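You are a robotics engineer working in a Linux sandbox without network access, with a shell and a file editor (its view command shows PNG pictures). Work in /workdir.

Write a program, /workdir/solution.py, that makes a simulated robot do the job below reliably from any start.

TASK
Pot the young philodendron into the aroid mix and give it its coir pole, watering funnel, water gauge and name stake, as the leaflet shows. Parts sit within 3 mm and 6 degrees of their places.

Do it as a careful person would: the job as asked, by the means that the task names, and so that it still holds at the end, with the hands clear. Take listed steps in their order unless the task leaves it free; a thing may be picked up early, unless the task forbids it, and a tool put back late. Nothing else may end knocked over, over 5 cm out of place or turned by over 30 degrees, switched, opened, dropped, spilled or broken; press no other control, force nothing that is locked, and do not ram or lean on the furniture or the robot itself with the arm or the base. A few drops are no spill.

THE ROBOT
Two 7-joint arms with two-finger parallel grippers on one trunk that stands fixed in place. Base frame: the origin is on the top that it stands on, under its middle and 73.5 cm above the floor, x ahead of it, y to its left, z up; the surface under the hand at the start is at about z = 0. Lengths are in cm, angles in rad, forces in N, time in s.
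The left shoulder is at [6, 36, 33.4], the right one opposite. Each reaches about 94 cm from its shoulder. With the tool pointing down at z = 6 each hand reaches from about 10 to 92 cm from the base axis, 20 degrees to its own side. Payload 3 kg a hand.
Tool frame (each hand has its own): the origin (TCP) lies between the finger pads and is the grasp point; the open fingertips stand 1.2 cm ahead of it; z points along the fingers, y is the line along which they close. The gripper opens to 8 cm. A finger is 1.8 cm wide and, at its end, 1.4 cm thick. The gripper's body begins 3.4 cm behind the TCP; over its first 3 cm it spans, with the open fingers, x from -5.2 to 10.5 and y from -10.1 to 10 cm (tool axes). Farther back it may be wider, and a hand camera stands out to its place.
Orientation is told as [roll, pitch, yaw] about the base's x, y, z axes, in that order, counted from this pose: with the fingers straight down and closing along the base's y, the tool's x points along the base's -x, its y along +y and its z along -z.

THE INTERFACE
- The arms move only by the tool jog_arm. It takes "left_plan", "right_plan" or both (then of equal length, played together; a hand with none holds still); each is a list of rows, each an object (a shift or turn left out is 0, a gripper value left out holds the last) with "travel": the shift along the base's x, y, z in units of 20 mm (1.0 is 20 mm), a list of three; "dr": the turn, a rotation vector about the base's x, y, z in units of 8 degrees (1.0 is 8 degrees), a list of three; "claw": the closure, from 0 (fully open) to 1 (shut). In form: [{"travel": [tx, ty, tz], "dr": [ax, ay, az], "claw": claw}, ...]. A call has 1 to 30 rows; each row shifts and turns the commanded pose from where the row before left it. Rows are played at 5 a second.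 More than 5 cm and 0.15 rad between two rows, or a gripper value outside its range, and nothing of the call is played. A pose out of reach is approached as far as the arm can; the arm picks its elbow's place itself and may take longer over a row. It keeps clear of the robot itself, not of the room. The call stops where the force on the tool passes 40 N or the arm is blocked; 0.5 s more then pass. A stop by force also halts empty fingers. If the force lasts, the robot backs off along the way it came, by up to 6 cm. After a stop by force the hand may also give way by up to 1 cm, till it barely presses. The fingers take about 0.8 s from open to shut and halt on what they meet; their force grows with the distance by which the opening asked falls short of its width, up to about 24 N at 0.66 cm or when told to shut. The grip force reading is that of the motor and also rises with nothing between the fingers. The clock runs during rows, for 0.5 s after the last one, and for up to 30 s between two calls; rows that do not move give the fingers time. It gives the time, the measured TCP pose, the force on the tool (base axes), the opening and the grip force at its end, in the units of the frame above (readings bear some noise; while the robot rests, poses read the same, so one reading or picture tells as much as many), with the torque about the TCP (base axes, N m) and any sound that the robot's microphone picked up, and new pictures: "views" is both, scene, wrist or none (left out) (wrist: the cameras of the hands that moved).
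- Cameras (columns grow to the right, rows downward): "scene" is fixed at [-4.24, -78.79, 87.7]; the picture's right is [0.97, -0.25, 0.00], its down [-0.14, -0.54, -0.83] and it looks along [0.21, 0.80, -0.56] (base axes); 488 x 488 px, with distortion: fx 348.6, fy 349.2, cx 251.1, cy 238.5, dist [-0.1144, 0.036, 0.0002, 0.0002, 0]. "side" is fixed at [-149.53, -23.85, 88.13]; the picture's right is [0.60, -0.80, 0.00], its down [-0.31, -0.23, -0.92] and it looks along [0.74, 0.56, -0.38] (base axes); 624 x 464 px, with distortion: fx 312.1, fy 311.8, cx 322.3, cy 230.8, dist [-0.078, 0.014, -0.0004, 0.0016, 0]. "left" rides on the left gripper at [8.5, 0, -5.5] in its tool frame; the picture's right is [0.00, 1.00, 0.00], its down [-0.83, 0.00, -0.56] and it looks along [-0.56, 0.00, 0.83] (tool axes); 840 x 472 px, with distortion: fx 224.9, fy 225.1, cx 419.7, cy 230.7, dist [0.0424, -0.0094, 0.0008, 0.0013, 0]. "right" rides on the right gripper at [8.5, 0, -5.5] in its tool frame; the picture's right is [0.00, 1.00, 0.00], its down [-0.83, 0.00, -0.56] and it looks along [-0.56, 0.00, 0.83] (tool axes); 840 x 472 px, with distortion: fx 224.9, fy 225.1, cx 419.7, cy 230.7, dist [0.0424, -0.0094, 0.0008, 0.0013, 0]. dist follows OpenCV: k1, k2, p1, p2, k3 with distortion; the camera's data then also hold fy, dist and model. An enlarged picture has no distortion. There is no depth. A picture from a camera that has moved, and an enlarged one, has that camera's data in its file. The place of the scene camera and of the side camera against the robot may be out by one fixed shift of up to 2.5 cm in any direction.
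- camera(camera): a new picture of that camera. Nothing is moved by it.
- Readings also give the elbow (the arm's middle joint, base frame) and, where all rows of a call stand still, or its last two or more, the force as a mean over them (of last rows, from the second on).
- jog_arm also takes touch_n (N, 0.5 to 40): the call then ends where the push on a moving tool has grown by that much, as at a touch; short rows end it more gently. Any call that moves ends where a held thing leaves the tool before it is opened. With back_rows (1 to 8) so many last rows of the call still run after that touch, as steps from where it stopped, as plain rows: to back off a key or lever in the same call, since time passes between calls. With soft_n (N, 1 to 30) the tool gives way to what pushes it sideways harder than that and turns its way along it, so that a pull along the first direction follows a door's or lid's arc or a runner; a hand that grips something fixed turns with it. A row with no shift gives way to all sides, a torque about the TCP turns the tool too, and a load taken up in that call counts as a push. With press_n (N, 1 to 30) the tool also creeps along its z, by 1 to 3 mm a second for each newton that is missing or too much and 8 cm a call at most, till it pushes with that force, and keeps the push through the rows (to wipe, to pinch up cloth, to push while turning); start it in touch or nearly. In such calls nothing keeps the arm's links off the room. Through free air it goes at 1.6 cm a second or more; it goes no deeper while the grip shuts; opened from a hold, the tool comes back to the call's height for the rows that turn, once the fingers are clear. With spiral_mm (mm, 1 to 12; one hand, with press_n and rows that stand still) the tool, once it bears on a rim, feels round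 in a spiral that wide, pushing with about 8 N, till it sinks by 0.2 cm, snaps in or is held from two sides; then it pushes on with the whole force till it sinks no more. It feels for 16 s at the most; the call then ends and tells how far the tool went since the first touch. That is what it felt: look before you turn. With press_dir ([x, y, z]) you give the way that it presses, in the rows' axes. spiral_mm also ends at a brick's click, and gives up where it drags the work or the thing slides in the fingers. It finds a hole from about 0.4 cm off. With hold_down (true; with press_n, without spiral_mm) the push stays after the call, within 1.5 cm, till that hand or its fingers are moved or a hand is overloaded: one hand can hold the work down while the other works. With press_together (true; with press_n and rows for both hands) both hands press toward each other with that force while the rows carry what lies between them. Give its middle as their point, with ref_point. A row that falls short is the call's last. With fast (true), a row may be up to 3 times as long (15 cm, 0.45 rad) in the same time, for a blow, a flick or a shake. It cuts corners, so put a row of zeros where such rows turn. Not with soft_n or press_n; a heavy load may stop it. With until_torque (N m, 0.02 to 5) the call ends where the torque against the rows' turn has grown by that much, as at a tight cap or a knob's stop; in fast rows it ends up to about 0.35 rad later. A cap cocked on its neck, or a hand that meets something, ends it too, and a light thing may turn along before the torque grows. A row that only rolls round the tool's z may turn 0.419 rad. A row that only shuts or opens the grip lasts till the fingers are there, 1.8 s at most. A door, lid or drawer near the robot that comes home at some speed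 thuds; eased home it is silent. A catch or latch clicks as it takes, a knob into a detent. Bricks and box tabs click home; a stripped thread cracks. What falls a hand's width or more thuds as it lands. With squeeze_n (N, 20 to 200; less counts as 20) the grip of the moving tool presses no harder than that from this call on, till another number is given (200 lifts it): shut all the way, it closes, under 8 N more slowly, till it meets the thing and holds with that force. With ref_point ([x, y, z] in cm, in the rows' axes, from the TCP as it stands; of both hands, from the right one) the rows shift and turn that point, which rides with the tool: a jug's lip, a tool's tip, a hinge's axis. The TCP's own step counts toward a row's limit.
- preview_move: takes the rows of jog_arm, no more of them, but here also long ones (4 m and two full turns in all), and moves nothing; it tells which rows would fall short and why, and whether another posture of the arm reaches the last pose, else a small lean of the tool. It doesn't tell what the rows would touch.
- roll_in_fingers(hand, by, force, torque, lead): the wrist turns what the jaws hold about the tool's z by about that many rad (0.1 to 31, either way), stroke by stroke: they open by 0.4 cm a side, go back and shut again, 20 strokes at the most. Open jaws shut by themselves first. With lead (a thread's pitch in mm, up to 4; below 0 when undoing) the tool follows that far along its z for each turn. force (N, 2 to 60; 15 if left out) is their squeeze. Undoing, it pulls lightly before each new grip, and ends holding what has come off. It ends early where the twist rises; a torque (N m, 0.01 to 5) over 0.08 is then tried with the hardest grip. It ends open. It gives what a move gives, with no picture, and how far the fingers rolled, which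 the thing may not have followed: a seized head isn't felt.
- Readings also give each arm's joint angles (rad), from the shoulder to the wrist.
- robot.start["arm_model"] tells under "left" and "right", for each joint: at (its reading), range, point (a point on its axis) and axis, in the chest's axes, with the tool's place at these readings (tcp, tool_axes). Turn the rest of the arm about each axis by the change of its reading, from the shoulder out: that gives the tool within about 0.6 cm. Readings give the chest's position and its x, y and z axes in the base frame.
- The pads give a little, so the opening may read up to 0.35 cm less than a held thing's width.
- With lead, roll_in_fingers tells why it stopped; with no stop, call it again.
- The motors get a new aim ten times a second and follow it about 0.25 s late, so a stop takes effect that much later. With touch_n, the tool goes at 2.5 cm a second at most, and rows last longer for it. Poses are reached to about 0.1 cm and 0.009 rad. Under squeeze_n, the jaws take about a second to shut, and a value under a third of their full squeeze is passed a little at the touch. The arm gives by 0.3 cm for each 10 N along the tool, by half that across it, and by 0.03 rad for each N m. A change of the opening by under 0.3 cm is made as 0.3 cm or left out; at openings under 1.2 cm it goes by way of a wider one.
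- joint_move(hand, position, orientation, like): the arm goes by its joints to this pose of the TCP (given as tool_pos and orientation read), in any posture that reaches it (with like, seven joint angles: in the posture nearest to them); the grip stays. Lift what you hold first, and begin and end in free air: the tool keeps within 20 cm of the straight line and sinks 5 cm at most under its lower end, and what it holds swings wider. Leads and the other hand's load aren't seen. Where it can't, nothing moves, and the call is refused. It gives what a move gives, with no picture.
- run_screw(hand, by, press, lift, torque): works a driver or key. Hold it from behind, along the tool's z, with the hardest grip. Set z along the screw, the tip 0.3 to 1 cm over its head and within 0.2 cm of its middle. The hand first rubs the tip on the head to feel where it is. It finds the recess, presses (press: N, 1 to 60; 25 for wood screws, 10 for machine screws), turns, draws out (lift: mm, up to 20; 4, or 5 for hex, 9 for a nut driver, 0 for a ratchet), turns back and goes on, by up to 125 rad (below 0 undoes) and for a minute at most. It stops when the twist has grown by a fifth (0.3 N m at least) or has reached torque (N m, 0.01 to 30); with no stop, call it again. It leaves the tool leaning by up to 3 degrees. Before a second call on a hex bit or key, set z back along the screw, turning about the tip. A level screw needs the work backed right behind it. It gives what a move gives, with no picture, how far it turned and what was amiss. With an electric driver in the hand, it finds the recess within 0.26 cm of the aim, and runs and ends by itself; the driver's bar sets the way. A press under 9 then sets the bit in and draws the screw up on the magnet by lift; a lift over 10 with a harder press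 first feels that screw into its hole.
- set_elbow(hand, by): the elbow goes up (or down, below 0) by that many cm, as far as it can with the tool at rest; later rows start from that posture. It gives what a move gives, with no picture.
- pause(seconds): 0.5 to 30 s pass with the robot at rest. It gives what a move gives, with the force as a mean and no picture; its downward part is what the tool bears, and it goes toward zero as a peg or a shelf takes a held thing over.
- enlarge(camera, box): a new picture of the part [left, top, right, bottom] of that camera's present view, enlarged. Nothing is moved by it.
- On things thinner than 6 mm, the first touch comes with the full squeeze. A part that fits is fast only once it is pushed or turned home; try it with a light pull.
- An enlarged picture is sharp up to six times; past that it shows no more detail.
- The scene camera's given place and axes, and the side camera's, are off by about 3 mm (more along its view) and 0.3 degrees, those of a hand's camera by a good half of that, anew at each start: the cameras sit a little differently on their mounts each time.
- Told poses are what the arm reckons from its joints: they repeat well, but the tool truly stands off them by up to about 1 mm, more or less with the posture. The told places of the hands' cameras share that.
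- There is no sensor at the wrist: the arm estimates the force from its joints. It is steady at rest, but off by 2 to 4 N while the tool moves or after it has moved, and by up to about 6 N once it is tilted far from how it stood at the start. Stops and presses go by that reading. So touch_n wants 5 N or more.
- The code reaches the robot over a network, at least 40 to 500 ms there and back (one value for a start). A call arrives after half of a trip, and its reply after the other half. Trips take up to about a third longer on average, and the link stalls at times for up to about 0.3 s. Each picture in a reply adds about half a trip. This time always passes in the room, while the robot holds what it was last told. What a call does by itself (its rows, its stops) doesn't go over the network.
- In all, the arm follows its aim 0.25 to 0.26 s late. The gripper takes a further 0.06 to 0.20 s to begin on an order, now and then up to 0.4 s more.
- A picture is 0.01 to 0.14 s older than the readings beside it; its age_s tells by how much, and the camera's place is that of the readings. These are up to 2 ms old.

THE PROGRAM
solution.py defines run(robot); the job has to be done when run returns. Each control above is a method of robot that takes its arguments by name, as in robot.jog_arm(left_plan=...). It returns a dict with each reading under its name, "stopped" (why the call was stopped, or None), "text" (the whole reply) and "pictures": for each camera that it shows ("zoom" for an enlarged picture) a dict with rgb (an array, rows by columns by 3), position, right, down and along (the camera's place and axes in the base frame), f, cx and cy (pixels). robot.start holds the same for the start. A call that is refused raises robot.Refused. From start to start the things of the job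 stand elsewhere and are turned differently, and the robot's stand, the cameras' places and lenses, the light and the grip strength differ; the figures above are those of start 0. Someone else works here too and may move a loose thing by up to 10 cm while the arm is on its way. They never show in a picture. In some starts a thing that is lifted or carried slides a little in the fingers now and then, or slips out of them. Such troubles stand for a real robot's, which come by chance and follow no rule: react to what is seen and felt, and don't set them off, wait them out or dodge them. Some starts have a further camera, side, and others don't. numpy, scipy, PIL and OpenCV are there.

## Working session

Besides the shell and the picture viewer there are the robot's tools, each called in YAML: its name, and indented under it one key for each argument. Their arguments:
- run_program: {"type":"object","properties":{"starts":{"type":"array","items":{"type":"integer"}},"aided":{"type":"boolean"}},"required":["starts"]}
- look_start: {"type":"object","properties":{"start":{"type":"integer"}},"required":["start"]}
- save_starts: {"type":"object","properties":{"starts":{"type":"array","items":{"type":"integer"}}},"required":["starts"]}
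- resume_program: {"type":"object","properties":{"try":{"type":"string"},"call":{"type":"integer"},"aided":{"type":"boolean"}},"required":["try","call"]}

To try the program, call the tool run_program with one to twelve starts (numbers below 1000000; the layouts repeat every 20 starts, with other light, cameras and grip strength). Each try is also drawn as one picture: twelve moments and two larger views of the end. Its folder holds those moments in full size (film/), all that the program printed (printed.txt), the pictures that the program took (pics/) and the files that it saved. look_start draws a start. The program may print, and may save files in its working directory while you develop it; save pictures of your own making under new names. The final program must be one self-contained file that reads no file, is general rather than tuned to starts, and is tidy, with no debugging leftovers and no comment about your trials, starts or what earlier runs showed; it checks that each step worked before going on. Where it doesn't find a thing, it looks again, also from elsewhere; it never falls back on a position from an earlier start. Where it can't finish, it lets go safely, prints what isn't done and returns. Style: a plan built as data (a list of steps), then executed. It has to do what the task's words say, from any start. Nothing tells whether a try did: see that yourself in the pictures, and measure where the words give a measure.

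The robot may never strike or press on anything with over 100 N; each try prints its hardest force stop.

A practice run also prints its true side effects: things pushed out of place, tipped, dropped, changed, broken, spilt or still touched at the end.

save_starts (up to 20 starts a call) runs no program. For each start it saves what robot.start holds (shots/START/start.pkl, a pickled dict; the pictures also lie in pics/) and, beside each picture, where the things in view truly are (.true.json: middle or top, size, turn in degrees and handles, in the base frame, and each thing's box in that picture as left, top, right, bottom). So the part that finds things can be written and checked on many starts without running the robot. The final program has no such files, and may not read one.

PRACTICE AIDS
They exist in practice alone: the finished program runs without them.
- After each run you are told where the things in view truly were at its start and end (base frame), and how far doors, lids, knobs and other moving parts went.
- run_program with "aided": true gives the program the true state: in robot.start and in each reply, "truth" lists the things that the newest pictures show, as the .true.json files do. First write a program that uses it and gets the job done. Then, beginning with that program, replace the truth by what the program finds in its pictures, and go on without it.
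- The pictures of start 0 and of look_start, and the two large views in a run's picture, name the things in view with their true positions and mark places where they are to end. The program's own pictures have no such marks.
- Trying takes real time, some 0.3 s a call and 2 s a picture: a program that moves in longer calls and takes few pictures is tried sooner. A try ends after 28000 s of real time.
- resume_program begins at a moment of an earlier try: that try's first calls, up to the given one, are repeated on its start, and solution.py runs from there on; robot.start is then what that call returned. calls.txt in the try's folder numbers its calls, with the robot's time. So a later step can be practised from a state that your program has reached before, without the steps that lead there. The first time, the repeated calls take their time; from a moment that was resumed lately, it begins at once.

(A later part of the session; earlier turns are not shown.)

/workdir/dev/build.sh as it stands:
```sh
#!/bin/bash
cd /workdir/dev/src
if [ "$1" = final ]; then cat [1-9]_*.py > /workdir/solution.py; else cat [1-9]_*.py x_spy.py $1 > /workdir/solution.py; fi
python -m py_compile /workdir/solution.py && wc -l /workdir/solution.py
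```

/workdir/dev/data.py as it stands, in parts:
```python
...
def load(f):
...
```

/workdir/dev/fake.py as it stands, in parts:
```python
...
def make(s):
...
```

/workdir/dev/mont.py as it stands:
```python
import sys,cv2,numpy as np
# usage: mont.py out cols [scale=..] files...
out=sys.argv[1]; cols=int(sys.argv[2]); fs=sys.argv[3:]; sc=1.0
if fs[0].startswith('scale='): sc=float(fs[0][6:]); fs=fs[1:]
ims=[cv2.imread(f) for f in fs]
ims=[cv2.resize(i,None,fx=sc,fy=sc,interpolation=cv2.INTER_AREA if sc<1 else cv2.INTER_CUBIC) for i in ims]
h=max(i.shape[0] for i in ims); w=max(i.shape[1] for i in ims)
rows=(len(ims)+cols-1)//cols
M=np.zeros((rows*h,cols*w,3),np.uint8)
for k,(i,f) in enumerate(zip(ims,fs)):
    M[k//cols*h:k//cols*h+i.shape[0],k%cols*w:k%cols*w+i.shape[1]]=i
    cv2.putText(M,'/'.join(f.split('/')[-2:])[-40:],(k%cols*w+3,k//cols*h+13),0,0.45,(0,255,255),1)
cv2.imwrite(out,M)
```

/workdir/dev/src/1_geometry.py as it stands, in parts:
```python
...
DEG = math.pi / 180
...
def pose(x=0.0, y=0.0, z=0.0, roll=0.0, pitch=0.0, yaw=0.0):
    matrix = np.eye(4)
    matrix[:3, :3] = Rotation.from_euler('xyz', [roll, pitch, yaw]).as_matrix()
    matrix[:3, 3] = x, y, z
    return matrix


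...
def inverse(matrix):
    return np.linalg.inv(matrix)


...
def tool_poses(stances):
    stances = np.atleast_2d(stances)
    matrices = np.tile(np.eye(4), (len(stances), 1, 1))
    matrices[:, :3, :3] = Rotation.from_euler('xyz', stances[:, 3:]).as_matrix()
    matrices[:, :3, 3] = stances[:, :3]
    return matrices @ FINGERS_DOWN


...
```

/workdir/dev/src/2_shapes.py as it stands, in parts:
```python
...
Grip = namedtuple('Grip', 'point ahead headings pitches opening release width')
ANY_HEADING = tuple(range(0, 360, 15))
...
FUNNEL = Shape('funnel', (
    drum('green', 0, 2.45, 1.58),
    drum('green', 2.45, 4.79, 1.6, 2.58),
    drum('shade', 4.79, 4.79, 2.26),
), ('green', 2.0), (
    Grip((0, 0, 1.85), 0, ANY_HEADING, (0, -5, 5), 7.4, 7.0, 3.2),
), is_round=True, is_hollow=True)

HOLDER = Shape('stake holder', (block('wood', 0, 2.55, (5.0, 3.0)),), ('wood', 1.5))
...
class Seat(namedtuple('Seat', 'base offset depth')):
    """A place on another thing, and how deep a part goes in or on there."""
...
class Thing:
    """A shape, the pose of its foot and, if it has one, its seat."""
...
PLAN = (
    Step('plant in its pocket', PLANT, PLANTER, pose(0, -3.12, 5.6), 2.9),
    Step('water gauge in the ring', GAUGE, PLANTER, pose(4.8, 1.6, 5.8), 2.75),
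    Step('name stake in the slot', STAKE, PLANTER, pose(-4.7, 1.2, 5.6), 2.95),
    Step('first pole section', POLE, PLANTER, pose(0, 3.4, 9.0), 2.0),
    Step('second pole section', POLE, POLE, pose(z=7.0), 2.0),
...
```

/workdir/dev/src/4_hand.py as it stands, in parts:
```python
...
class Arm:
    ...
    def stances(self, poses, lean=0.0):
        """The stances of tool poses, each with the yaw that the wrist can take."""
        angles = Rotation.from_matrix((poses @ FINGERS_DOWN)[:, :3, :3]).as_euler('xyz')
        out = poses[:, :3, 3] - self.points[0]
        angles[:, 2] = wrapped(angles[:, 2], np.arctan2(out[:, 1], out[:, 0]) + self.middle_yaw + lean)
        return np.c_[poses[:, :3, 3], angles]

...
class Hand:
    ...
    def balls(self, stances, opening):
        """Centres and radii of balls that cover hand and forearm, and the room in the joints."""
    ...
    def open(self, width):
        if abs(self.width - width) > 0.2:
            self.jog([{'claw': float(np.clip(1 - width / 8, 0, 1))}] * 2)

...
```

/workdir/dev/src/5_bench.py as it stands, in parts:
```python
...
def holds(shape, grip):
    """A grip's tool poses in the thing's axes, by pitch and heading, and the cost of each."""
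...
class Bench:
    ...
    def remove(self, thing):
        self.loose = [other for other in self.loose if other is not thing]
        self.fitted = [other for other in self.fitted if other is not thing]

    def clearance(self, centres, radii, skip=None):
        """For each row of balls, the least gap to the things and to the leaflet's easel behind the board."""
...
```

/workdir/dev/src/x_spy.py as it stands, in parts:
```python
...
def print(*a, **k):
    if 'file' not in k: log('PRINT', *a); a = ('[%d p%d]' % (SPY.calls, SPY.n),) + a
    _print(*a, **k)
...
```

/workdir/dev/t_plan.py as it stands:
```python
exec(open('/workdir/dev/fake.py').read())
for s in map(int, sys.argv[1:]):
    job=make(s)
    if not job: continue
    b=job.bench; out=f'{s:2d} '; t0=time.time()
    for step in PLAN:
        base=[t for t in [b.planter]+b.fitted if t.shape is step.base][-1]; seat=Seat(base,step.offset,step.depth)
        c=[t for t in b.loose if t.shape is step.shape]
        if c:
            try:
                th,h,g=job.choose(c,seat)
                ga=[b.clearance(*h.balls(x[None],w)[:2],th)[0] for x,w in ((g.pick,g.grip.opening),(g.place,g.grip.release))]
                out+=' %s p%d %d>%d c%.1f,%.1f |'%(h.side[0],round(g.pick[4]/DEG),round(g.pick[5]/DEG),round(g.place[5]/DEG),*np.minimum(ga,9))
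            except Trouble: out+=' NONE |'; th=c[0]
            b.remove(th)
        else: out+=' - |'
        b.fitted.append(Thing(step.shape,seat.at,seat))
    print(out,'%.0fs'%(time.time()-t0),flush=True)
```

```bash
cd /workdir; cat > dev/t_f.py <<'E'
exec(open('/workdir/dev/fake.py').read())
np.set_printoptions(precision=2, linewidth=220)
for s in (1,5):
    job=make(s); b=job.bench
    for step in PLAN:
        base=[t for t in [b.planter]+b.fitted if t.shape is step.base][-1]; seat=Seat(base,step.offset,step.depth)
        th=[t for t in b.loose if t.shape is step.shape][0]
        if step.shape is FUNNEL: break
        b.remove(th); b.fitted.append(Thing(step.shape,seat.at,seat))
    h=job.scout.hands[1]; g=FUNNEL.grips[0]._replace(pitches=(0,-20,20),headings=ANY_HEADING[::2])
    poses,cost=holds(FUNNEL,g); print(cost[:,0]); print(th.at[:3,3],seat.at[:3,3])
    for name,at in (('pick',th.at),('place',seat.at),('above',pose(z=13)@seat.at)):
        st=h.arm.stances((at@poses).reshape(-1,4,4)); c,r,room=h.balls(st,7.4)
        print(name,(st[:12,5]/DEG).round()); print(room.reshape(cost.shape)[::2]); print(b.clearance(c,r,th).reshape(cost.shape)[4])
E
python dev/t_f.py
```

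```text
[ inf  inf 1.25 0.62 0.   0.62 1.25  inf  inf]
[ 29.8 -46.4   0.9] [ 38.4 -11.5  30.9]
pick [   0.   30.   60.   90.  120.  150.  180. -150. -120.  -90.  -60.  -30.]
[[-1.02 -0.72 -0.28  0.14  0.14  0.15  0.14 -0.86 -0.89 -0.5  -1.08 -1.08]
 [-0.67 -0.66 -0.35 -0.03 -0.04 -0.04 -0.06 -0.79 -0.8  -0.5  -0.84 -0.69]
 [-0.34 -0.34 -0.34 -0.34 -0.34 -0.34 -0.34 -0.34 -0.34 -0.34 -0.34 -0.34]
 [-0.06 -0.11 -0.1  -0.08 -0.08 -0.09 -0.67 -0.03 -0.03 -0.04 -0.04 -0.04]
 [ 0.14  0.12  0.11  0.1   0.08 -0.04 -1.    0.14  0.14  0.14  0.14  0.15]]
[17.29 17.94 15.37 15.1  15.37 15.56 15.04 15.56 15.37 15.1  15.37 17.49]
place [-90. -60. -30.   0.  30.  60.  90. 120. 150. 180. 210. 240.]
[[-0.23  0.26  0.42  0.31  0.27  0.3   0.39  0.51  0.63  0.73  0.54  0.12]
 [-0.12  0.39  0.46  0.41  0.39  0.4   0.45  0.51  0.57  0.62  0.51  0.05]
 [ 0.    0.52  0.52  0.52  0.52  0.52  0.52  0.52  0.52  0.52  0.5  -0.02]
 [ 0.13  0.51  0.57  0.62  0.64  0.63  0.59  0.53  0.46  0.41  0.39 -0.1 ]
 [ 0.28  0.51  0.63  0.73  0.77  0.75  0.67  0.55  0.42  0.31  0.27 -0.19]]
[1.7 1.7 1.7 1.7 1.7 1.7 1.7 1.7 1.7 1.7 1.7 1.7]
above [-90. -60. -30.   0.  30.  60.  90. 120. 150. 180. 210. 240.]
[[-0.13  0.38  0.69  0.59  0.54  0.57  0.66  0.78  0.91  0.98  0.53  0.07]
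 [-0.06  0.46  0.75  0.7   0.67  0.69  0.73  0.79  0.86  0.91  0.5   0.01]
 [ 0.02  0.54  0.8   0.8   0.8   0.8   0.8   0.8   0.8   0.8   0.48 -0.04]
 [ 0.1   0.62  0.86  0.91  0.93  0.92  0.88  0.81  0.75  0.7   0.47 -0.1 ]
 [ 0.19  0.7   0.91  1.01  1.06  1.04  0.95  0.82  0.69  0.59  0.47 -0.15]]
[12.17 12.17 12.17 12.17 12.17 12.17 12.17 12.17 12.17 12.17 12.17 12.17]
[ inf  inf 1.25 0.62 0.   0.62 1.25  inf  inf]
[ 40.1 -20.5   0.9] [33.3  3.5 30.9]
pick [  0.  30.  60.  90. 120. 150. 180. 210. 240. -90. -60. -30.]
[[-0.31 -0.73 -0.02 -0.    0.12  0.27  0.37  0.41  0.29 -0.65 -0.52 -0.45]
 [-0.38 -0.41 -0.35 -0.22 -0.06  0.06  0.13  0.15  0.13 -0.45 -0.15 -0.19]
 [-0.12 -0.12 -0.12 -0.12 -0.12 -0.12 -0.12 -0.12 -0.12 -0.12 -0.12 -0.12]
 [ 0.13  0.16  0.13  0.06 -0.04 -0.17 -0.38 -0.41 -0.35 -0.22 -0.06  0.06]
 [ 0.37  0.41  0.37  0.28  0.17  0.09  0.04  0.01 -0.6  -0.01  0.11  0.27]]
[6.59 4.6  2.04 1.76 2.04 2.23 1.7  2.23 2.04 1.76 2.04 4.6 ]
place [270. -60. -30.   0.  30.  60.  90. 120. 150. 180. 210. 240.]
[[ 0.02 -0.13  0.37  0.59  0.42  0.39  0.53  0.64  0.78  0.9   0.86  0.45]
 [-0.07  0.    0.52  0.66  0.61  0.6   0.63  0.68  0.75  0.82  0.85  0.4 ]
 [-0.18  0.15  0.67  0.74  0.74  0.74  0.74  0.74  0.74  0.74  0.74  0.35]
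 [-0.31  0.3   0.75  0.82  0.86  0.88  0.85  0.8   0.72  0.66  0.61  0.29]
 [-0.47  0.47  0.78  0.9   0.99  1.02  0.97  0.86  0.72  0.59  0.42  0.23]]
[1.7 1.7 1.7 1.7 1.7 1.7 1.7 1.7 1.7 1.7 1.7 1.7]
above [270. -60. -30.   0.  30.  60.  90. 120. 150. 180. 210. 240.]
[[-0.04 -0.02  0.51  0.83  0.74  0.72  0.78  0.89  1.04  1.18  0.88  0.43]
 [-0.11  0.07  0.6   0.92  0.87  0.86  0.89  0.95  1.02  1.09  0.86  0.38]
 [-0.19  0.16  0.69  1.01  1.01  1.01  1.01  1.01  1.01  1.01  0.85  0.33]
 [-0.28  0.26  0.77  1.09  1.14  1.16  1.13  1.07  0.99  0.92  0.86  0.28]
 [-0.38  0.37  0.84  1.18  1.28  1.31  1.25  1.13  0.97  0.83  0.74  0.24]]
[12.17 12.17 12.17 12.17 12.17 12.17 12.17 12.17 12.17 12.17 12.17 12.17]
```

```bash
cd /workdir; grep -n -A8 "^FUNNEL" dev/src/old/2_shapes.py; cat dev/t_self.py | head -40; python - <<'E'
import pickle,glob,numpy as np
np.set_printoptions(precision=2,suppress=True,linewidth=200)
for f in sorted(glob.glob('runs/01[25]*/d*_around_funnel.pkl')):
    d=pickle.load(open(f,'rb')); r=d['reading']; s=d['side']
    print(f[5:15],r[s+'_tool_pos'],np.degrees(r[s+'_orientation']).round(),r[s+'_joint angles'],r[s+'_elbow'])
m=pickle.load(open('shots/1/start.pkl','rb'))['arm_model']['right']; print(m['range'])
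for run in ('015_start4','015_start6','015_start7','014_start3'):
    log=pickle.load(open(f'runs/{run}/log.pkl','rb'))
    L=[(r[s+'_joint angles'][5],s,r[s+'_joint angles'],r[s+'_tool_pos'],np.degrees(r[s+'_orientation']).round(),tag) for tag,r in log for s in ('left','right')]
    print(run); [print('  ',*x[1:]) for x in sorted(L,key=lambda x:x[0])[:12:4]]
E
```

```text
95:FUNNEL = Shape('funnel', (
96-    drum('green', 0, 2.45, 1.58),
97-    drum('green', 2.45, 4.79, 1.6, 2.58),
98-    drum('shade', 4.79, 4.79, 2.26),
99-), ('green', 2.0), True, (Grip((0, 0, 1.85), ANY_HEADING, (0, -5, 5), 7.4, 3.2, 7.0),))
100-
101-HOLDER = Shape('holder', (block('wood', 0, 2.55, (5.0, 3.0)),), ('wood', 1.5))
102-REST = Shape('rest', (block('wood', 0, 2.55, (4.0, 4.0)), drum('hole', 2.55, 2.55, 0.7)), ('wood', 1.5))
103-BOARD = Shape('board', (block('board', 0, 0, (32.5, 88.0)),), ('board', 12.0))
exec(open('/workdir/solution.py').read())
pts=np.concatenate([p.points for i,p in enumerate(PLANT.pieces) if i!=1])
for a,b in (((0,0,10),(0,-.35,12.7)),((0,0,8.8),(-1.33,-.43,11)),((0,0,8.2),(1.3,-.85,10.4)),((0,0,7.5),(-.2,-1.6,9.5))):
    pts=np.r_[pts,np.linspace(a,b,6)[2:]]
def gap(G,opening):
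    q=moved(inverse(G),pts); g=9
    for lo,hi in hand_boxes(opening):
        d=np.maximum(np.array(lo)-q,q-np.array(hi)); g=min(g,(np.linalg.norm(np.maximum(d,0),axis=1)+np.minimum(d.max(1),0)).min())
    return g
print('        ',' '.join('%5d'%a for a in range(10,161,10)))
for h in (6.4,6.8,7.2):
  for p in (30,35,40,45,50,55,60):
    out=[]
    for a in range(10,161,10):
        G=pose(0,0,h,0,p*DEG,a*DEG)@FINGERS_DOWN
        out.append(min(gap(G@pose(0,0,-d),2.4) for d in (0,1,2,3)))
    print(h,'p',p,' '.join('%5.1f'%x for x in out))
012_start0 [38.79, -29.94, 2.91] [  0. -10.  60.] [2.66, -0.346, -2.492, 2.906, 0.41, -0.161, -1.33] [23.3, -39.39, 60.89]
012_start5 [37.82, -10.92, 2.95] [-0. -0. 90.] [0.466, 0.342, 0.133, 2.66, -0.305, 0.145, -0.677] [21.9, -26.8, 60.4]
015_start1 [30.11, -46.53, 20.1] [ -0.   4. 135.] [-1.386, -1.716, 1.278, 3.03, 1.333, 1.679, -3.63] [8.0, -3.49, 31.2]
015_start1 [30.04, -46.5, 20.03] [  0.   4. 135.] [-1.384, -1.721, 1.283, 3.03, 1.332, 1.682, -3.632] [7.89, -3.51, 31.01]
015_start1 [29.97, -46.52, 20.14] [  0.   4. 135.] [-1.386, -1.721, 1.278, 3.03, 1.326, 1.682, -3.625] [7.89, -3.51, 31.1]
015_start2 [38.19, -28.6, 2.74] [ 0.  5. 15.] [0.258, 0.246, -0.021, 2.84, 0.04, 0.141, -0.063] [21.19, -32.2, 61.99]
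015_start3 [41.09, -28.1, 2.77] [-0. -0.  0.] [0.281, 0.288, -0.033, 2.8, 0.091, 0.054, 0.155] [22.3, -31.61, 61.39]
015_start4 [45.66, -37.28, 2.76] [-0. -0. -0.] [0.487, 0.377, -0.361, 2.642, 0.735, 0.192, -0.572] [24.01, -29.81, 59.89]
015_start6 [42.67, -29.29, 2.73] [ 0. -0. 30.] [-0.536, 0.387, 0.497, 2.677, -0.995, 0.213, 0.389] [24.01, -42.11, 59.89]
[[-2.86234, 2.86234], [-1.72788, 1.72788], [-2.86234, 2.86234], [0.10472, 3.03687], [-2.86234, 2.86234], [-0.57596, 3.12414], [-3.64774, 2.07694]]
015_start4
   right [0.487, 0.377, -0.361, 2.642, 0.737, 0.192, -0.572] [45.66, -37.28, 2.74] [-0. -0. -0.] hover_funnel
   right [0.646, 0.065, -0.082, 2.873, -0.679, 0.271, -0.867] [32.88, -16.99, 7.1] [  0.  10. 120.] hover_pole
   right [0.661, -0.087, -0.056, 2.906, -0.497, 0.382, -1.021] [32.89, -16.96, 10.6] [  0.  10. 120.] around_pole
015_start6
   right [-0.534, 0.387, 0.497, 2.677, -0.997, 0.213, 0.389] [42.68, -29.27, 2.72] [ 0. -0. 30.] hover_funnel
   right [-0.894, 0.182, 0.948, 2.78, -0.532, 0.29, 0.033] [42.68, -29.27, 8.24] [ 0. -0. 30.] top_funnel
   right [0.574, 0.052, -0.03, 2.691, 0.433, 0.569, 0.689] [37.6, -15.07, 10.61] [ -0.  15. -30.] around_pole
015_start7
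   right [2.45, 0.447, -1.937, 2.538, -2.143, -0.585, 2.063] [33.13, -8.08, 22.33] [ -2. -22.  48.] lost_pole
   right [2.477, 0.494, -2.011, 2.59, -2.061, -0.581, 2.068] [33.82, -9.26, 22.7] [ -1. -25.  41.] lost_pole
   right [2.452, 0.489, -1.977, 2.581, -2.08, -0.579, 2.08] [33.76, -9.32, 22.22] [ -1. -24.  41.] around_poleTraceback (most recent call last):
  File "<stdin>", line 8, in <module>
FileNotFoundError: [Errno 2] No such file or directory: 'runs/014_start3/log.pkl'
```

```bash
cd /workdir; python dev/mont.py view/a.png 3 scale=0.6 runs/015_start2/d06{0,1,2,3,4,5}*.png runs/015_start2/d0{53,54,55}*.png
```

```text
(no output)
```

View /workdir/view/a.png

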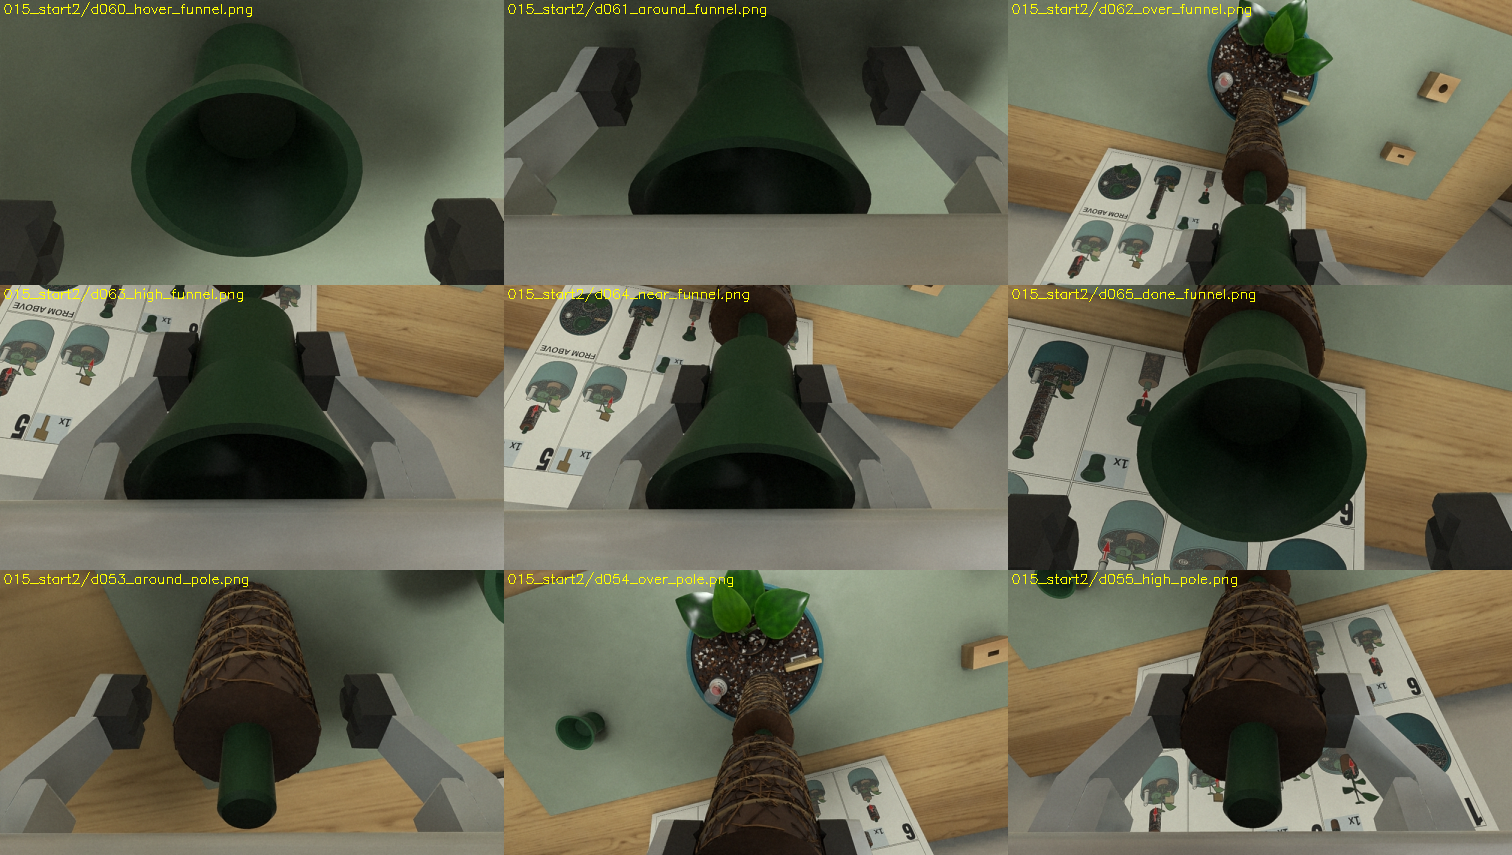

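```bash
cd /workdir; python - <<'E'
p='dev/src/2_shapes.py'; s=open(p).read()
s=s.replace('''    Grip((0, 0, 1.85), 0, ANY_HEADING, (0, -5, 5), 7.4, 7.0, 3.2),
''','''    Grip((0, 0, 1.85), 0, ANY_HEADING, (0, -5, 5), 7.4, 7.0, 3.2),
    Grip((0, 0, 4.7), 0.35, ANY_HEADING, (15, -50, 50), 7.6, 6.6, 5.15),
''')
open(p,'w').write(s)
E
python dev/t_plan.py 1 5 11 18; dev/build.sh
```

```text
 1  l p10 58>-163 c9.0,8.9 | l p20 75>0 c2.8,1.3 | l p50 90>90 c2.7,0.6 | r p15 0>30 c2.4,1.3 | r p10 -45>-45 c2.4,3.7 | r p10 0>0 c4.6,3.7 | r p25 -15>-15 c9.0,3.1 | 13s
 5  l p25 30>-163 c8.3,8.7 | l p35 15>15 c1.4,1.6 | l p35 90>90 c2.6,0.1 | l p15 0>30 c2.3,1.3 | r p20 -45>-45 c3.1,3.6 | r p40 0>0 c7.8,3.5 | r p15 0>0 c6.5,3.2 | 12s
11  l p30 -68>17 c8.8,8.7 | l p20 30>0 c3.2,1.3 | l p35 90>90 c2.6,0.1 | r p20 15>15 c2.7,1.4 | r p15 75>75 c3.4,3.6 | r p35 0>0 c9.0,3.5 | r p35 165>165 c1.9,3.1 | 13s
18  l p50 -123>-163 c5.2,8.7 | l p20 90>0 c2.1,1.3 | l p35 90>90 c2.6,0.1 | r p30 -60>15 c2.2,1.5 | r p10 0>0 c2.8,3.7 | r p15 0>0 c5.3,3.7 | r p15 0>0 c5.6,3.2 | 13s
1369 /workdir/solution.py
```

run_program:
  starts: [2]
  aided: true

```text
start 2: the program ran to its end; ended at 678 s after 315 calls; force stops 0; side effects: none; picture: runs/016_start2/film.png
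truly, at the start (base frame, cm): young philodendron middle [32.2, 15.8, 8.5], turned 23.0 degrees; coir pole section middle [41.5, -15.9, 5.4], turned 136.0 degrees; coir pole section middle [40.3, -39.2, 5.4], turned 17.0 degrees; coir pole section middle [48.6, -7.5, 5.4], turned -130.0 degrees; watering funnel middle [38.2, -28.6, 3.3], turned -143.0 degrees; water gauge middle [46.6, 23.4, 4.8], turned 75.0 degrees; bamboo name stake middle [43.1, 28.5, 4.9], turned -90.0 degrees; leaflet middle [66.2, -6.4, 13.3], turned -89.0 degrees; glazed planter middle [35.0, -1.5, 6.4], turned -90.0 degrees; work board middle [36.2, -1.5, 1.8], turned -90.0 degrees
truly, at the end (base frame, cm): young philodendron middle [30.0, -0.9, 14.1], turned -96.0 degrees; coir pole section middle [41.5, -15.9, 5.4], turned 136.0 degrees; coir pole section middle [40.3, -39.2, 5.4], turned 18.0 degrees; coir pole section middle [48.6, -7.5, 5.4], turned -129.0 degrees; watering funnel middle [38.2, -28.6, 3.3], turned -143.0 degrees; water gauge middle [46.6, 23.4, 4.8], turned 75.0 degrees; bamboo name stake middle [43.1, 28.5, 4.9], turned -90.0 degrees
[44 p9] plant in its pocket: it did not stay in its place
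[106 p18] plant in its pocket: no philodendron was found
[158 p26] plant in its pocket: no philodendron was found
[210 p34] plant in its pocket: no philodendron was found
[262 p42] plant in its pocket: no philodendron was found
[313 p50] plant in its pocket: no philodendron was found
[313 p50] Stopped: plant in its pocket did not work. Not done: plant in its pocket, water gauge in the ring, name stake in the slot, first pole section, second pole section, third pole section, funnel on the pole.
[315 p50] t 677.9 cpu 115
```

```bash
cd /workdir; head -90 runs/016_start2/log.txt | cut -c1-220; python dev/mont.py view/a.png 3 scale=0.6 runs/016_start2/d00*.png
```

```text
[1 p0] jog r 1 [ 59.44 -34.99  37.96] [ 0.  -0.1  0.1] w 8.0 F [0.4, -0.2, -0.6] 
[2 p0] jog r 10 [ 38.02 -48.08  38.05] [ 0.  -0.2  0. ] w 8.0 F [-0.5, -1.3, -0.4] 
[3 p0] jog r 1 [ 38.09 -47.96  37.91] [-0.1  0.   0.1] w 8.0 F [-0.9, -1.5, -0.1] 
[4 p0] jog l 1 [54.98 12.39 36.03] [0. 0. 0.] w 8.0 F [-0.8, 0.3, -0.8] 
[5 p0] jog l 8 [46.01  7.93 36.05] [ 0.  34.3  0. ] w 8.0 F [-0.9, -2.8, -1.8] 
[6 p0] jog l 1 [46.06  8.08 36.02] [ 0.  34.4  0. ] w 8.0 F [-0.7, -3.3, -1.5] 
[7 p0] jog l 2 [46.06  8.07 36.03] [ 0.  34.4  0. ] w 6.0 F [-0.5, -3.4, -1.3] 
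[9 p1] calibrated True [ 0.05 -0.09 -0.07]
[10 p1] jog l 2 [46.06  8.07 36.02] [ 0.  34.4  0. ] w 8.0 F [-0.5, -3.3, -1.3] 
[12 p2]     confirm planter 0.45 [34.92 -1.54  0.89] tilt 0
[12 p2]     confirm philodendron 0.40 [31.82 17.45  0.89] tilt 0
[12 p2]     confirm pole section 0.43 [ 41.46 -15.98   0.89] tilt 0
[12 p2]     confirm pole section 0.37 [ 40.22 -39.17   0.89] tilt 0
[12 p2]     confirm pole section 0.42 [48.5  -7.46  0.89] tilt 0
[12 p2]     confirm funnel 0.45 [ 38.11 -28.69   0.89] tilt 0
[12 p2]     confirm drilled block 0.13 [43.19 28.78  0.89] tilt 0
[12 p2]     confirm drilled block 0.29 [29.86 28.41  0.89] tilt 0
[12 p2]     confirm drilled block 0.02 [54.03  4.67 -0.01] tilt 0
[12 p2]     confirm drilled block 0.05 [54.46 -3.34 -0.01] tilt 0
[12 p2]     confirm stake holder 0.53 [42.88 28.37  0.89] tilt 0
[12 p2]     confirm stake holder 0.26 [53.97  3.97 -0.01] tilt 0
[12 p2]     confirm stake holder 0.30 [54.04 -2.01 -0.01] tilt 0
[12 p2]     confirm stake holder 0.30 [53.84  9.98 -0.01] tilt 0
[12 p2]     confirm stake holder 0.06 [ 10.42 -43.8   -0.01] tilt 0
[12 p2]     confirm stake holder 0.07 [18.04 -5.37 -0.01] tilt 0
[12 p2]     confirm stake holder 0.07 [18.    1.99 -0.01] tilt 0
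[12 p2]     confirm stake holder 0.07 [18.06  8.33 -0.01] tilt 0
[12 p2]     confirm water gauge 0.31 [46.55 23.42  0.89] tilt 0
[12 p2]     confirm name stake 0.27 [42.92 28.37  1.29] tilt 2
[12 p2]     confirm name stake 0.05 [53.95  3.97  0.39] tilt 2
[12 p2]     confirm name stake 0.05 [54.04 -2.01  0.39] tilt 1
[12 p2]     confirm name stake 0.06 [53.81  9.98  0.39] tilt 2
[12 p2] stock 2.7s 
      philodendron [32.17 15.73  8.45] err [ 0.05 -0.16 -0.01] tilt 0.0/0 yaw 23.5/23.0 
      pole [ 41.46 -15.98   5.32] err [-0.04 -0.08 -0.01] tilt 0.0/0 
      pole [ 40.22 -39.17   5.32] err [-0.08  0.03 -0.01] tilt 0.0/0 
      pole [48.5  -7.46  5.32] err [-0.1   0.04 -0.01] tilt 0.0/0 
      funnel [ 38.11 -28.69   3.29] err [-0.09 -0.09 -0.01] tilt 0.0/0 
      block [29.86 28.41  2.17]  
      holder [42.88 28.37  2.17]  
      holder [53.97  3.97  1.27]  
      holder [54.04 -2.01  1.27]  
      holder [53.84  9.98  1.27]  
      gauge [46.55 23.42  4.64] err [-0.05  0.02 -0.01] tilt 0.0/0 
      stake [42.88 28.37  4.82] err [-0.22 -0.13 -0.06] tilt 0.0/2 yaw -88.9/-90.0
[12 p2] planter err [-0.08 -0.04 -0.01] tilt 0.0/0 yaw -90.4/-90.0 board err [-0.09 -0.31 -0.01] tilt 0.0/0 yaw -90.0/-90.0
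[13 p2] jog l 7 [45.84 21.45 35.96] [-0.1 34.4  0. ] w 8.0 F [-0.4, -3.8, -1.9] 
[14 p2] jog l 4 [45.94 21.42 29.98] [-0.2 33.9 -0.1] w 8.0 F [-0.2, -4.4, -1.6] 
[16 p3]     confirm philodendron 0.35 [31.76 17.57  0.89] tilt 0
[16 p3]     confirm pole section 0.23 [48.54 -7.53  0.89] tilt 0
[16 p3]     confirm drilled block 0.57 [29.92 28.43  0.89] tilt 0
[16 p3]     confirm drilled block 0.12 [43.39 28.21  0.89] tilt 0
[16 p3]     confirm stake holder 0.54 [42.89 28.73  0.89] tilt 0
[16 p3]     confirm water gauge 0.39 [46.56 23.35  0.89] tilt 0
[16 p3]     confirm name stake 0.32 [42.9  28.69  1.29] tilt 3
[16 p3] stock 2.0s 
      philodendron [32.12 15.86  8.45] err [-0.   -0.04 -0.01] tilt 0.0/0 yaw 23.7/23.0 
      pole [48.54 -7.53  5.32] err [-0.06 -0.03 -0.01] tilt 0.0/0 
      block [29.92 28.43  2.16]  
      holder [42.89 28.73  2.17]  
      gauge [46.56 23.35  4.64] err [-0.04 -0.05 -0.01] tilt 0.0/0 
      stake [42.89 28.73  4.82] err [-0.21  0.23 -0.06] tilt 0.0/2 yaw -90.0/-90.0 
      pole [ 41.46 -15.98   5.32] err [-0.04 -0.08 -0.01] tilt 0.0/0 
      pole [ 40.22 -39.17   5.32] err [-0.08  0.03 -0.01] tilt 0.0/0 
      funnel [ 38.11 -28.69   3.29] err [-0.09 -0.09 -0.01] tilt 0.0/0
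[16 p3] GRASP 0.3s left philodendron (0, array([32.59, 16.3 , 14.59]), array([ -0.,  10., -49.]), array([30.3 , -1.76, 20.19]), array([  -0.,   10., -163.]))
[17 p3] jog l 14 [33.27 15.52 29.99] [  0.4   9.8 -49.1] w 8.0 F [0.6, -0.3, -1.9] 
[18 p3] jog l 5 [33.27 15.52 20.54] [ -0.2  10.  -49.3] w 8.0 F [-0.3, -1.3, -3.0] 
[19 p3] jog l 2 [33.27 15.52 20.55] [ -0.2  10.  -49.3] w 4.4 F [-0.2, -1.4, -2.9] 
[21 p4]     confirm philodendron 0.37 [31.81 17.6   0.87] tilt 0
[21 p4] SIGHT philodendron True [31.81 17.6   0.87] err [ 0.03 -0.01 -0.03] tilt 0.0/0 yaw 23.2/23.0
[22 p4] jog l 6 [33.   15.93 17.47] [ -0.2  10.  -49.8] w 4.4 F [-0.9, -0.5, -0.7] 
[24 p5]     confirm philodendron 0.36 [31.79 17.6   0.85] tilt 0
[24 p5] SIGHT philodendron True [31.79 17.6   0.85] err [ 0.01 -0.01 -0.05] tilt 0.0/0 yaw 23.2/23.0
[25 p5] jog l 5 [32.64 16.29 14.53] [  0.2  10.3 -49.7] w 4.4 F [-0.4, -1.4, -1.1] 
[27 p6]     confirm philodendron 0.35 [31.82 17.58  0.84] tilt 0
[27 p6] SIGHT philodendron True [31.82 17.58  0.84] err [ 0.04 -0.03 -0.06] tilt 0.0/0 yaw 23.3/23.0
[28 p6] jog l 1 [32.64 16.28 14.56] [  0.1   9.6 -49.8] w 4.4 F [0.3, -1.4, -1.9] 
[29 p6] jog l 4 [32.6  16.32 14.53] [  0.4   9.8 -49.7] w 1.73 F [0.0, -2.1, -1.2] 
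[30 p6] jog l 6 [32.6  16.34 18.  ] [  0.    9.8 -49.9] w 1.2 F [-0.2, -2.1, -1.2] 
[31 p6] jog l 7 [32.58 16.33 27.17] [  0.    9.7 -49.9] w 1.2 F [-1.0, -1.2, -2.5] 
[32 p6] jog l 21 [30.27 -1.72 27.16] [   0.1    9.6 -163.6] w 1.15 F [-0.5, -0.2, -1.9] 
[33 p6] jog l 1 [30.3  -1.74 25.64] [   0.1    9.6 -163.5] w 1.15 F [-0.1, 0.0, -2.2] 
[35 p7]     confirm planter 0.53 [34.97 -1.51  0.87] tilt 0
[35 p7] SIGHT planter True [34.97 -1.51  0.87] err [ 0.07 -0.01 -0.03] tilt 0.0/0 yaw -90.0/-90.0
[37 p8]     held fit 0.52 foot [-0.07  0.   -0.01] swing 0.5 before err [ 0.   -0.26 -0.12] tilt 0.1/2 yaw -90.4/-93.0
[37 p8] HELD err [-0.01 -0.26 -0.11] tilt 0.5/2 yaw -90.4/-93.0
[38 p8] jog l 1 [30.32 -1.86 25.6 ] [  -0.1   10.3 -163. ] w 1.15 F [-1.2, -0.3, -2.3] 
[39 p8] jog l 5 [30.31 -1.76 23.45] [   0.3   10.  -162.9] w 1.15 F [-1.5, -1.3, -0.8] 
[40 p8] jog l 26 [30.21 -1.78 20.17] [   0.3   10.2 -163.4] w 1.15 F [-0.7, 1.2, 2.0] 
```

View /workdir/view/a.png

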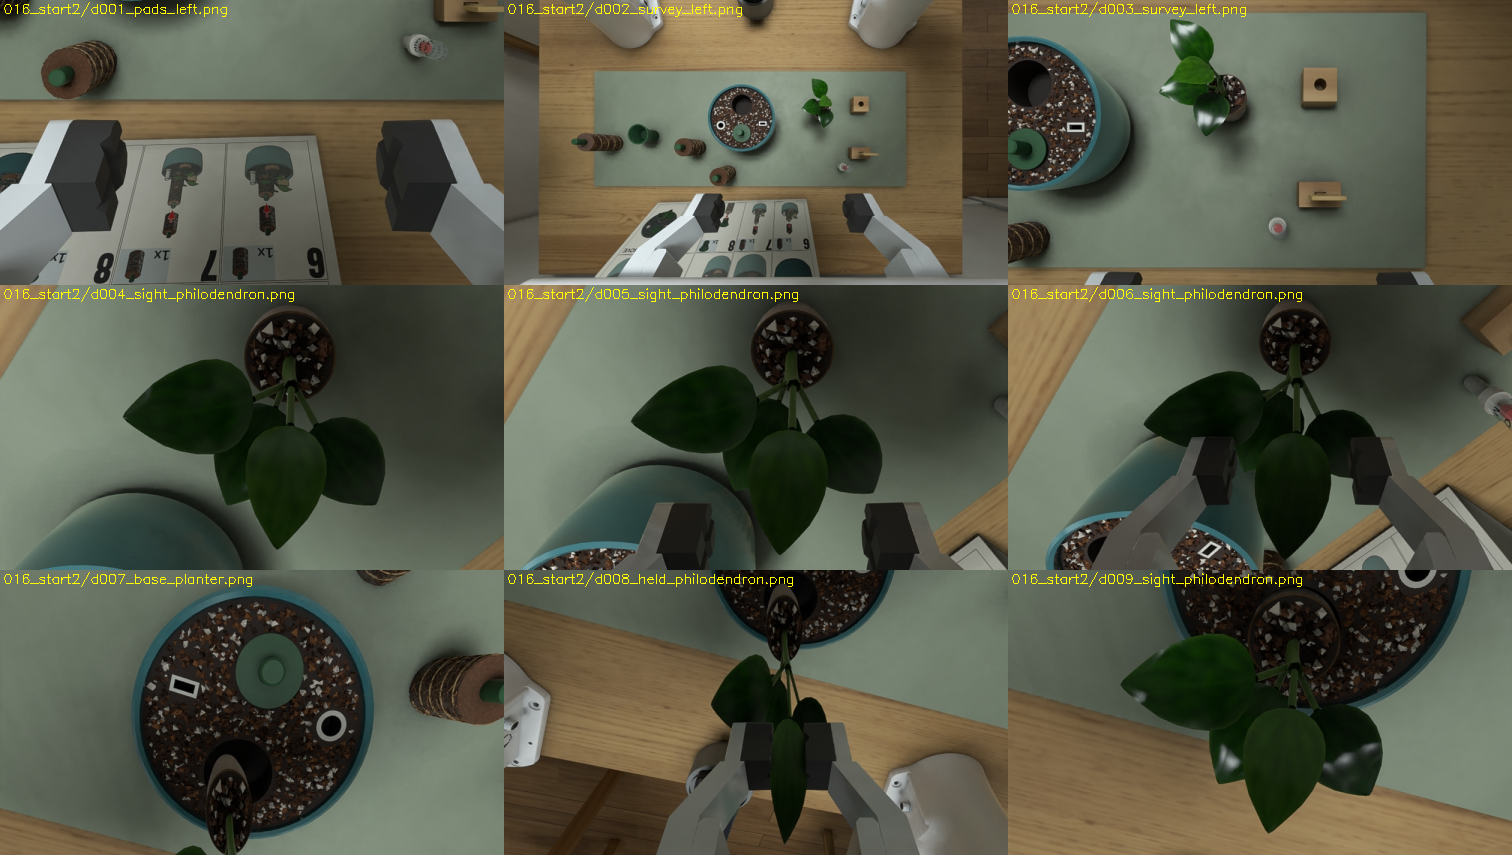

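```bash
cd /workdir; sed -n 90,104p runs/016_start2/log.txt | cut -c1-220; python - <<'E'
import pickle,glob
for f in sorted(glob.glob('runs/01[256]*/d*_*_philodendron.pkl')):
    if any(k in f for k in ('top','over_','lying','moved')) and 'hover' not in f: continue
    d=pickle.load(open(f,'rb')); r=d['reading']
    t=[t for t in d['truth'] if 'philo' in t['name']]
    if t and 'hover' not in f: t=t[0]; print(f[5:-17],t['centre'],t['yaw'],t['tilt'],'tool yaw %.1f p %.0f'%(r['left_orientation'][2]*57.296,r['left_orientation'][1]*57.3),'rel %.1f'%((r['left_orientation'][2]*57.296-t['yaw'])%360),r['left_gripper_width'])
E
```

```text
[40 p8] jog l 26 [30.21 -1.78 20.17] [   0.3   10.2 -163.4] w 1.15 F [-0.7, 1.2, 2.0] 
[41 p8] jog l 2 [30.24 -1.7  20.07] [  -0.1   10.4 -163.5] w 4.05 F [-1.0, 0.1, -0.8] 
[42 p8] jog l 8 [29.24 -2.04 25.94] [  -0.1   10.4 -163.6] w 4.05 F [1.3, 0.1, -1.6] 
[44 p9]     confirm philodendron 0.12 [31.77 -1.35  6.57] tilt 1
[44 p9]     confirm philodendron 0.17 [31.95 -1.34  6.31] tilt 0
[44 p9] SIGHT philodendron False [31.8  -1.57  6.46] err [-0.05 -0.3  -0.04] tilt 0.2/0 yaw -90.3/-96.0
[44 p9] PRINT plant in its pocket: it did not stay in its place
[45 p9] jog l 8 [28.19 -2.35 31.89] [  -0.1   10.4 -163.5] w 4.05 F [-0.8, 0.1, -1.4] 
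[46 p9] jog l 30 [45.17 20.36 31.9 ] [ 0.2 33.  -6.1] w 4.05 F [-1.3, -3.2, -1.5] 
[47 p9] jog l 2 [45.87 21.32 31.87] [ 0.1 34.1  0.2] w 4.05 F [-0.8, -3.4, -0.7] 
[48 p9] jog l 1 [45.94 21.49 29.96] [ 0.1 34.1  0.3] w 4.05 F [-0.4, -2.3, -0.5] 
[49 p9] jog l 2 [45.92 21.46 29.98] [ 0.1 34.  -0.2] w 8.0 F [-0.8, -2.8, -1.4] 
[51 p10]     confirm pole section 0.13 [48.38 -6.8   0.89] tilt 0
[51 p10]     confirm drilled block 0.12 [43.37 28.23  0.89] tilt 0
[51 p10]     confirm drilled block 0.58 [29.92 28.44  0.89] tilt 0
012_start0/d013_around [38.5, 20.4, 8.5] 165.0 0 tool yaw 87.1 p 10 rel 282.1 4.4
012_start0/d014_gripped [38.8, 20.3, 8.5] 165.0 3 tool yaw 87.0 p 10 rel 282.0 1.81
012_start0/d015_lifted [38.6, 20.4, 12.5] 161.0 2 tool yaw 87.0 p 10 rel 286.0 1.22
012_start0/d017_high [30.0, 4.0, 19.7] -96.0 1 tool yaw -168.2 p 10 rel 287.8 1.18
012_start0/d018_near [30.0, 4.0, 17.9] -96.0 1 tool yaw -168.2 p 10 rel 287.8 1.18
012_start0/d019_done [30.0, 4.0, 14.1] -96.0 0 tool yaw -168.2 p 10 rel 287.8 2.59
012_start5/d013_around [30.6, 25.5, 8.5] 103.0 0 tool yaw 25.0 p 40 rel 282.0 4.4
012_start5/d014_gripped [30.7, 25.4, 8.5] 104.0 2 tool yaw 25.2 p 40 rel 281.2 1.82
012_start5/d015_lifted [30.8, 25.3, 12.6] 100.0 3 tool yaw 25.1 p 40 rel 285.1 1.31
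012_start5/d017_high [24.4, 4.8, 19.6] -96.0 9 tool yaw -167.8 p 40 rel 288.2 1.92
012_start5/d018_near [24.9, 4.0, 17.9] -96.0 9 tool yaw -168.1 p 40 rel 287.9 1.89
012_start5/d019_done [25.0, 4.2, 14.1] -100.0 0 tool yaw -167.8 p 40 rel 292.2 2.59
015_start1/d013_around [31.9, 11.8, 8.5] 131.0 0 tool yaw 53.2 p 10 rel 282.2 4.4
015_start2/d013_around [32.2, 15.8, 8.5] 23.0 0 tool yaw -55.1 p 15 rel 281.9 4.4
015_start2/d015_high [30.0, -1.2, 19.6] -95.0 0 tool yaw -168.5 p 15 rel 286.5 1.2
015_start2/d016_near [30.1, -0.6, 18.0] -95.0 0 tool yaw -167.9 p 15 rel 287.1 1.18
015_start2/d017_done [30.1, -0.9, 14.1] -96.0 0 tool yaw -168.4 p 15 rel 287.6 3.98
015_start3/d015_around [42.7, 24.6, 8.5] -119.0 0 tool yaw 163.0 p 0 rel 282.0 4.39
015_start3/d017_high [25.0, 3.8, 19.7] -95.0 0 tool yaw -167.8 p 1 rel 287.2 1.19
015_start3/d018_near [25.2, 4.1, 17.9] -96.0 0 tool yaw -168.3 p 0 rel 287.7 1.19
015_start3/d019_done [25.1, 4.0, 14.1] -96.0 0 tool yaw -167.8 p 0 rel 288.2 3.98
015_start4/d015_around [39.7, 11.5, 8.5] -1.0 0 tool yaw -79.2 p 10 rel 281.8 4.39
015_start4/d017_high [29.8, -1.3, 19.7] -96.0 0 tool yaw -168.3 p 10 rel 287.7 1.08
015_start4/d018_near [30.3, -0.7, 17.8] -96.0 1 tool yaw -168.4 p 10 rel 287.6 1.08
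015_start4/d019_done [30.2, -0.9, 14.1] -97.0 0 tool yaw -168.3 p 10 rel 288.7 3.96
015_start6/d013_around [31.6, 25.4, 8.5] -109.0 0 tool yaw 173.1 p -25 rel 282.1 4.39
015_start6/d015_high [29.9, 4.1, 19.6] -91.0 2 tool yaw -167.9 p -25 rel 283.1 1.73
015_start6/d016_near [29.9, 3.7, 17.9] -91.0 2 tool yaw -167.9 p -25 rel 283.1 1.68
015_start6/d017_done [30.0, 3.9, 14.1] -89.0 0 tool yaw -168.5 p -25 rel 280.5 4.03
015_start7/d013_around [37.1, 22.9, 8.5] 104.0 0 tool yaw 26.2 p 15 rel 282.2 4.4
015_start7/d015_high [24.9, 3.9, 19.6] -95.0 1 tool yaw -168.0 p 15 rel 287.0 1.19
015_start7/d016_near [24.9, 3.8, 17.9] -94.0 0 tool yaw -167.5 p 15 rel 286.5 1.19
015_start7/d017_done [25.1, 3.9, 14.1] -96.0 0 tool yaw -168.0 p 16 rel 288.0 3.96
016_start2/d004_sight [32.2, 15.8, 8.5] 23.0 0 tool yaw -49.3 p 10 rel 287.7 4.4
016_start2/d005_sight [32.2, 15.8, 8.5] 23.0 0 tool yaw -49.8 p 10 rel 287.2 4.4
016_start2/d006_sight [32.2, 15.8, 8.5] 23.0 0 tool yaw -49.7 p 10 rel 287.3 4.4
016_start2/d008_held [30.0, -0.9, 19.6] -93.0 2 tool yaw -163.5 p 10 rel 289.5 1.15
016_start2/d009_sight [30.0, -0.9, 14.1] -96.0 0 tool yaw -163.5 p 10 rel 292.5 4.05
```

```bash
cd /workdir; cat > dev/t_ph.py <<'E'
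exec(open('/workdir/dev/data.py').read())
np.set_printoptions(precision=2)
for f in sorted(glob.glob('/workdir/runs/'+sys.argv[1]+'/d*_philodendron.pkl')):
    if not any(k in f for k in ('around','high','near','held','lifted','sight')): continue
    d=pickle.load(open(f,'rb')); r=d['reading']; t=[t for t in d['truth'] if 'philo' in t['name']]
    if not t: continue
    t=t[0]; s=d['side']; tool=tool_poses(np.r_[r[s+'_tool_pos'],r[s+'_orientation']])[0]
    at=pose(*t['centre'],yaw=t['yaw']*DEG)@pose(0.33,1.83,-7.6)
    g=inverse(at)@tool
    if g[2,3]<14.5: print(f[14:-17],'tcp in plant',g[:3,3],'heading %.1f'%((r[s+'_orientation'][2]/DEG-t['yaw'])%360),'pitch %.0f'%(r[s+'_orientation'][1]/DEG),'tilt',t['tilt'],r[s+'_gripper_width'])
E
python dev/t_ph.py '01[256]*'
```

```text
012_start0/d013_around tcp in plant [ 0.23 -1.51 13.66] heading 282.1 pitch 10 tilt 0 4.4
012_start0/d015_lifted tcp in plant [ 0.36 -1.46 13.66] heading 286.0 pitch 10 tilt 2 1.22
012_start0/d017_high tcp in plant [ 0.35 -1.47 13.59] heading 287.8 pitch 10 tilt 1 1.18
012_start0/d018_near tcp in plant [ 0.39 -1.46 13.59] heading 287.8 pitch 10 tilt 1 1.18
012_start5/d013_around tcp in plant [ 0.28 -1.49 13.76] heading 282.0 pitch 40 tilt 0 4.4
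012_start5/d015_lifted tcp in plant [ 0.5  -1.28 13.68] heading 285.1 pitch 40 tilt 3 1.31
012_start5/d017_high tcp in plant [ 1.04 -0.87 13.75] heading 288.2 pitch 40 tilt 9 1.92
012_start5/d018_near tcp in plant [ 1.11 -0.88 13.71] heading 287.9 pitch 40 tilt 9 1.89
015_start1/d013_around tcp in plant [ 0.26 -1.55 13.59] heading 282.2 pitch 10 tilt 0 4.4
015_start2/d013_around tcp in plant [ 0.28 -1.57 13.69] heading 281.9 pitch 15 tilt 0 4.4
015_start2/d015_high tcp in plant [ 0.24 -1.54 13.65] heading 286.5 pitch 15 tilt 0 1.2
015_start2/d016_near tcp in plant [ 0.18 -1.57 13.66] heading 287.1 pitch 15 tilt 0 1.18
015_start3/d015_around tcp in plant [ 0.28 -1.55 13.69] heading 282.0 pitch 0 tilt 0 4.39
015_start3/d017_high tcp in plant [ 0.22 -1.49 13.58] heading 287.2 pitch 1 tilt 0 1.19
015_start3/d018_near tcp in plant [ 0.28 -1.47 13.55] heading 287.7 pitch 0 tilt 0 1.19
015_start4/d015_around tcp in plant [ 0.29 -1.51 13.74] heading 281.8 pitch 10 tilt 0 4.39
015_start4/d017_high tcp in plant [ 0.16 -1.31 13.66] heading 287.7 pitch 10 tilt 0 1.08
015_start4/d018_near tcp in plant [ 0.29 -1.27 13.74] heading 287.6 pitch 10 tilt 1 1.08
015_start6/d013_around tcp in plant [ 0.25 -1.47 13.76] heading 282.1 pitch -25 tilt 0 4.39
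015_start6/d015_high tcp in plant [ 0.51 -1.47 13.72] heading 283.1 pitch -25 tilt 2 1.73
015_start6/d016_near tcp in plant [ 0.48 -1.4  13.74] heading 283.1 pitch -25 tilt 2 1.68
015_start7/d013_around tcp in plant [ 0.27 -1.49 13.7 ] heading 282.2 pitch 15 tilt 0 4.4
015_start7/d015_high tcp in plant [ 0.24 -1.38 13.67] heading 287.0 pitch 15 tilt 1 1.19
015_start7/d016_near tcp in plant [ 0.24 -1.35 13.64] heading 286.5 pitch 15 tilt 0 1.19
016_start2/d006_sight tcp in plant [ 0.26 -1.56 13.65] heading 287.3 pitch 10 tilt 0 4.4
016_start2/d008_held tcp in plant [ 0.49 -1.48 13.6 ] heading 289.5 pitch 10 tilt 2 1.15
```

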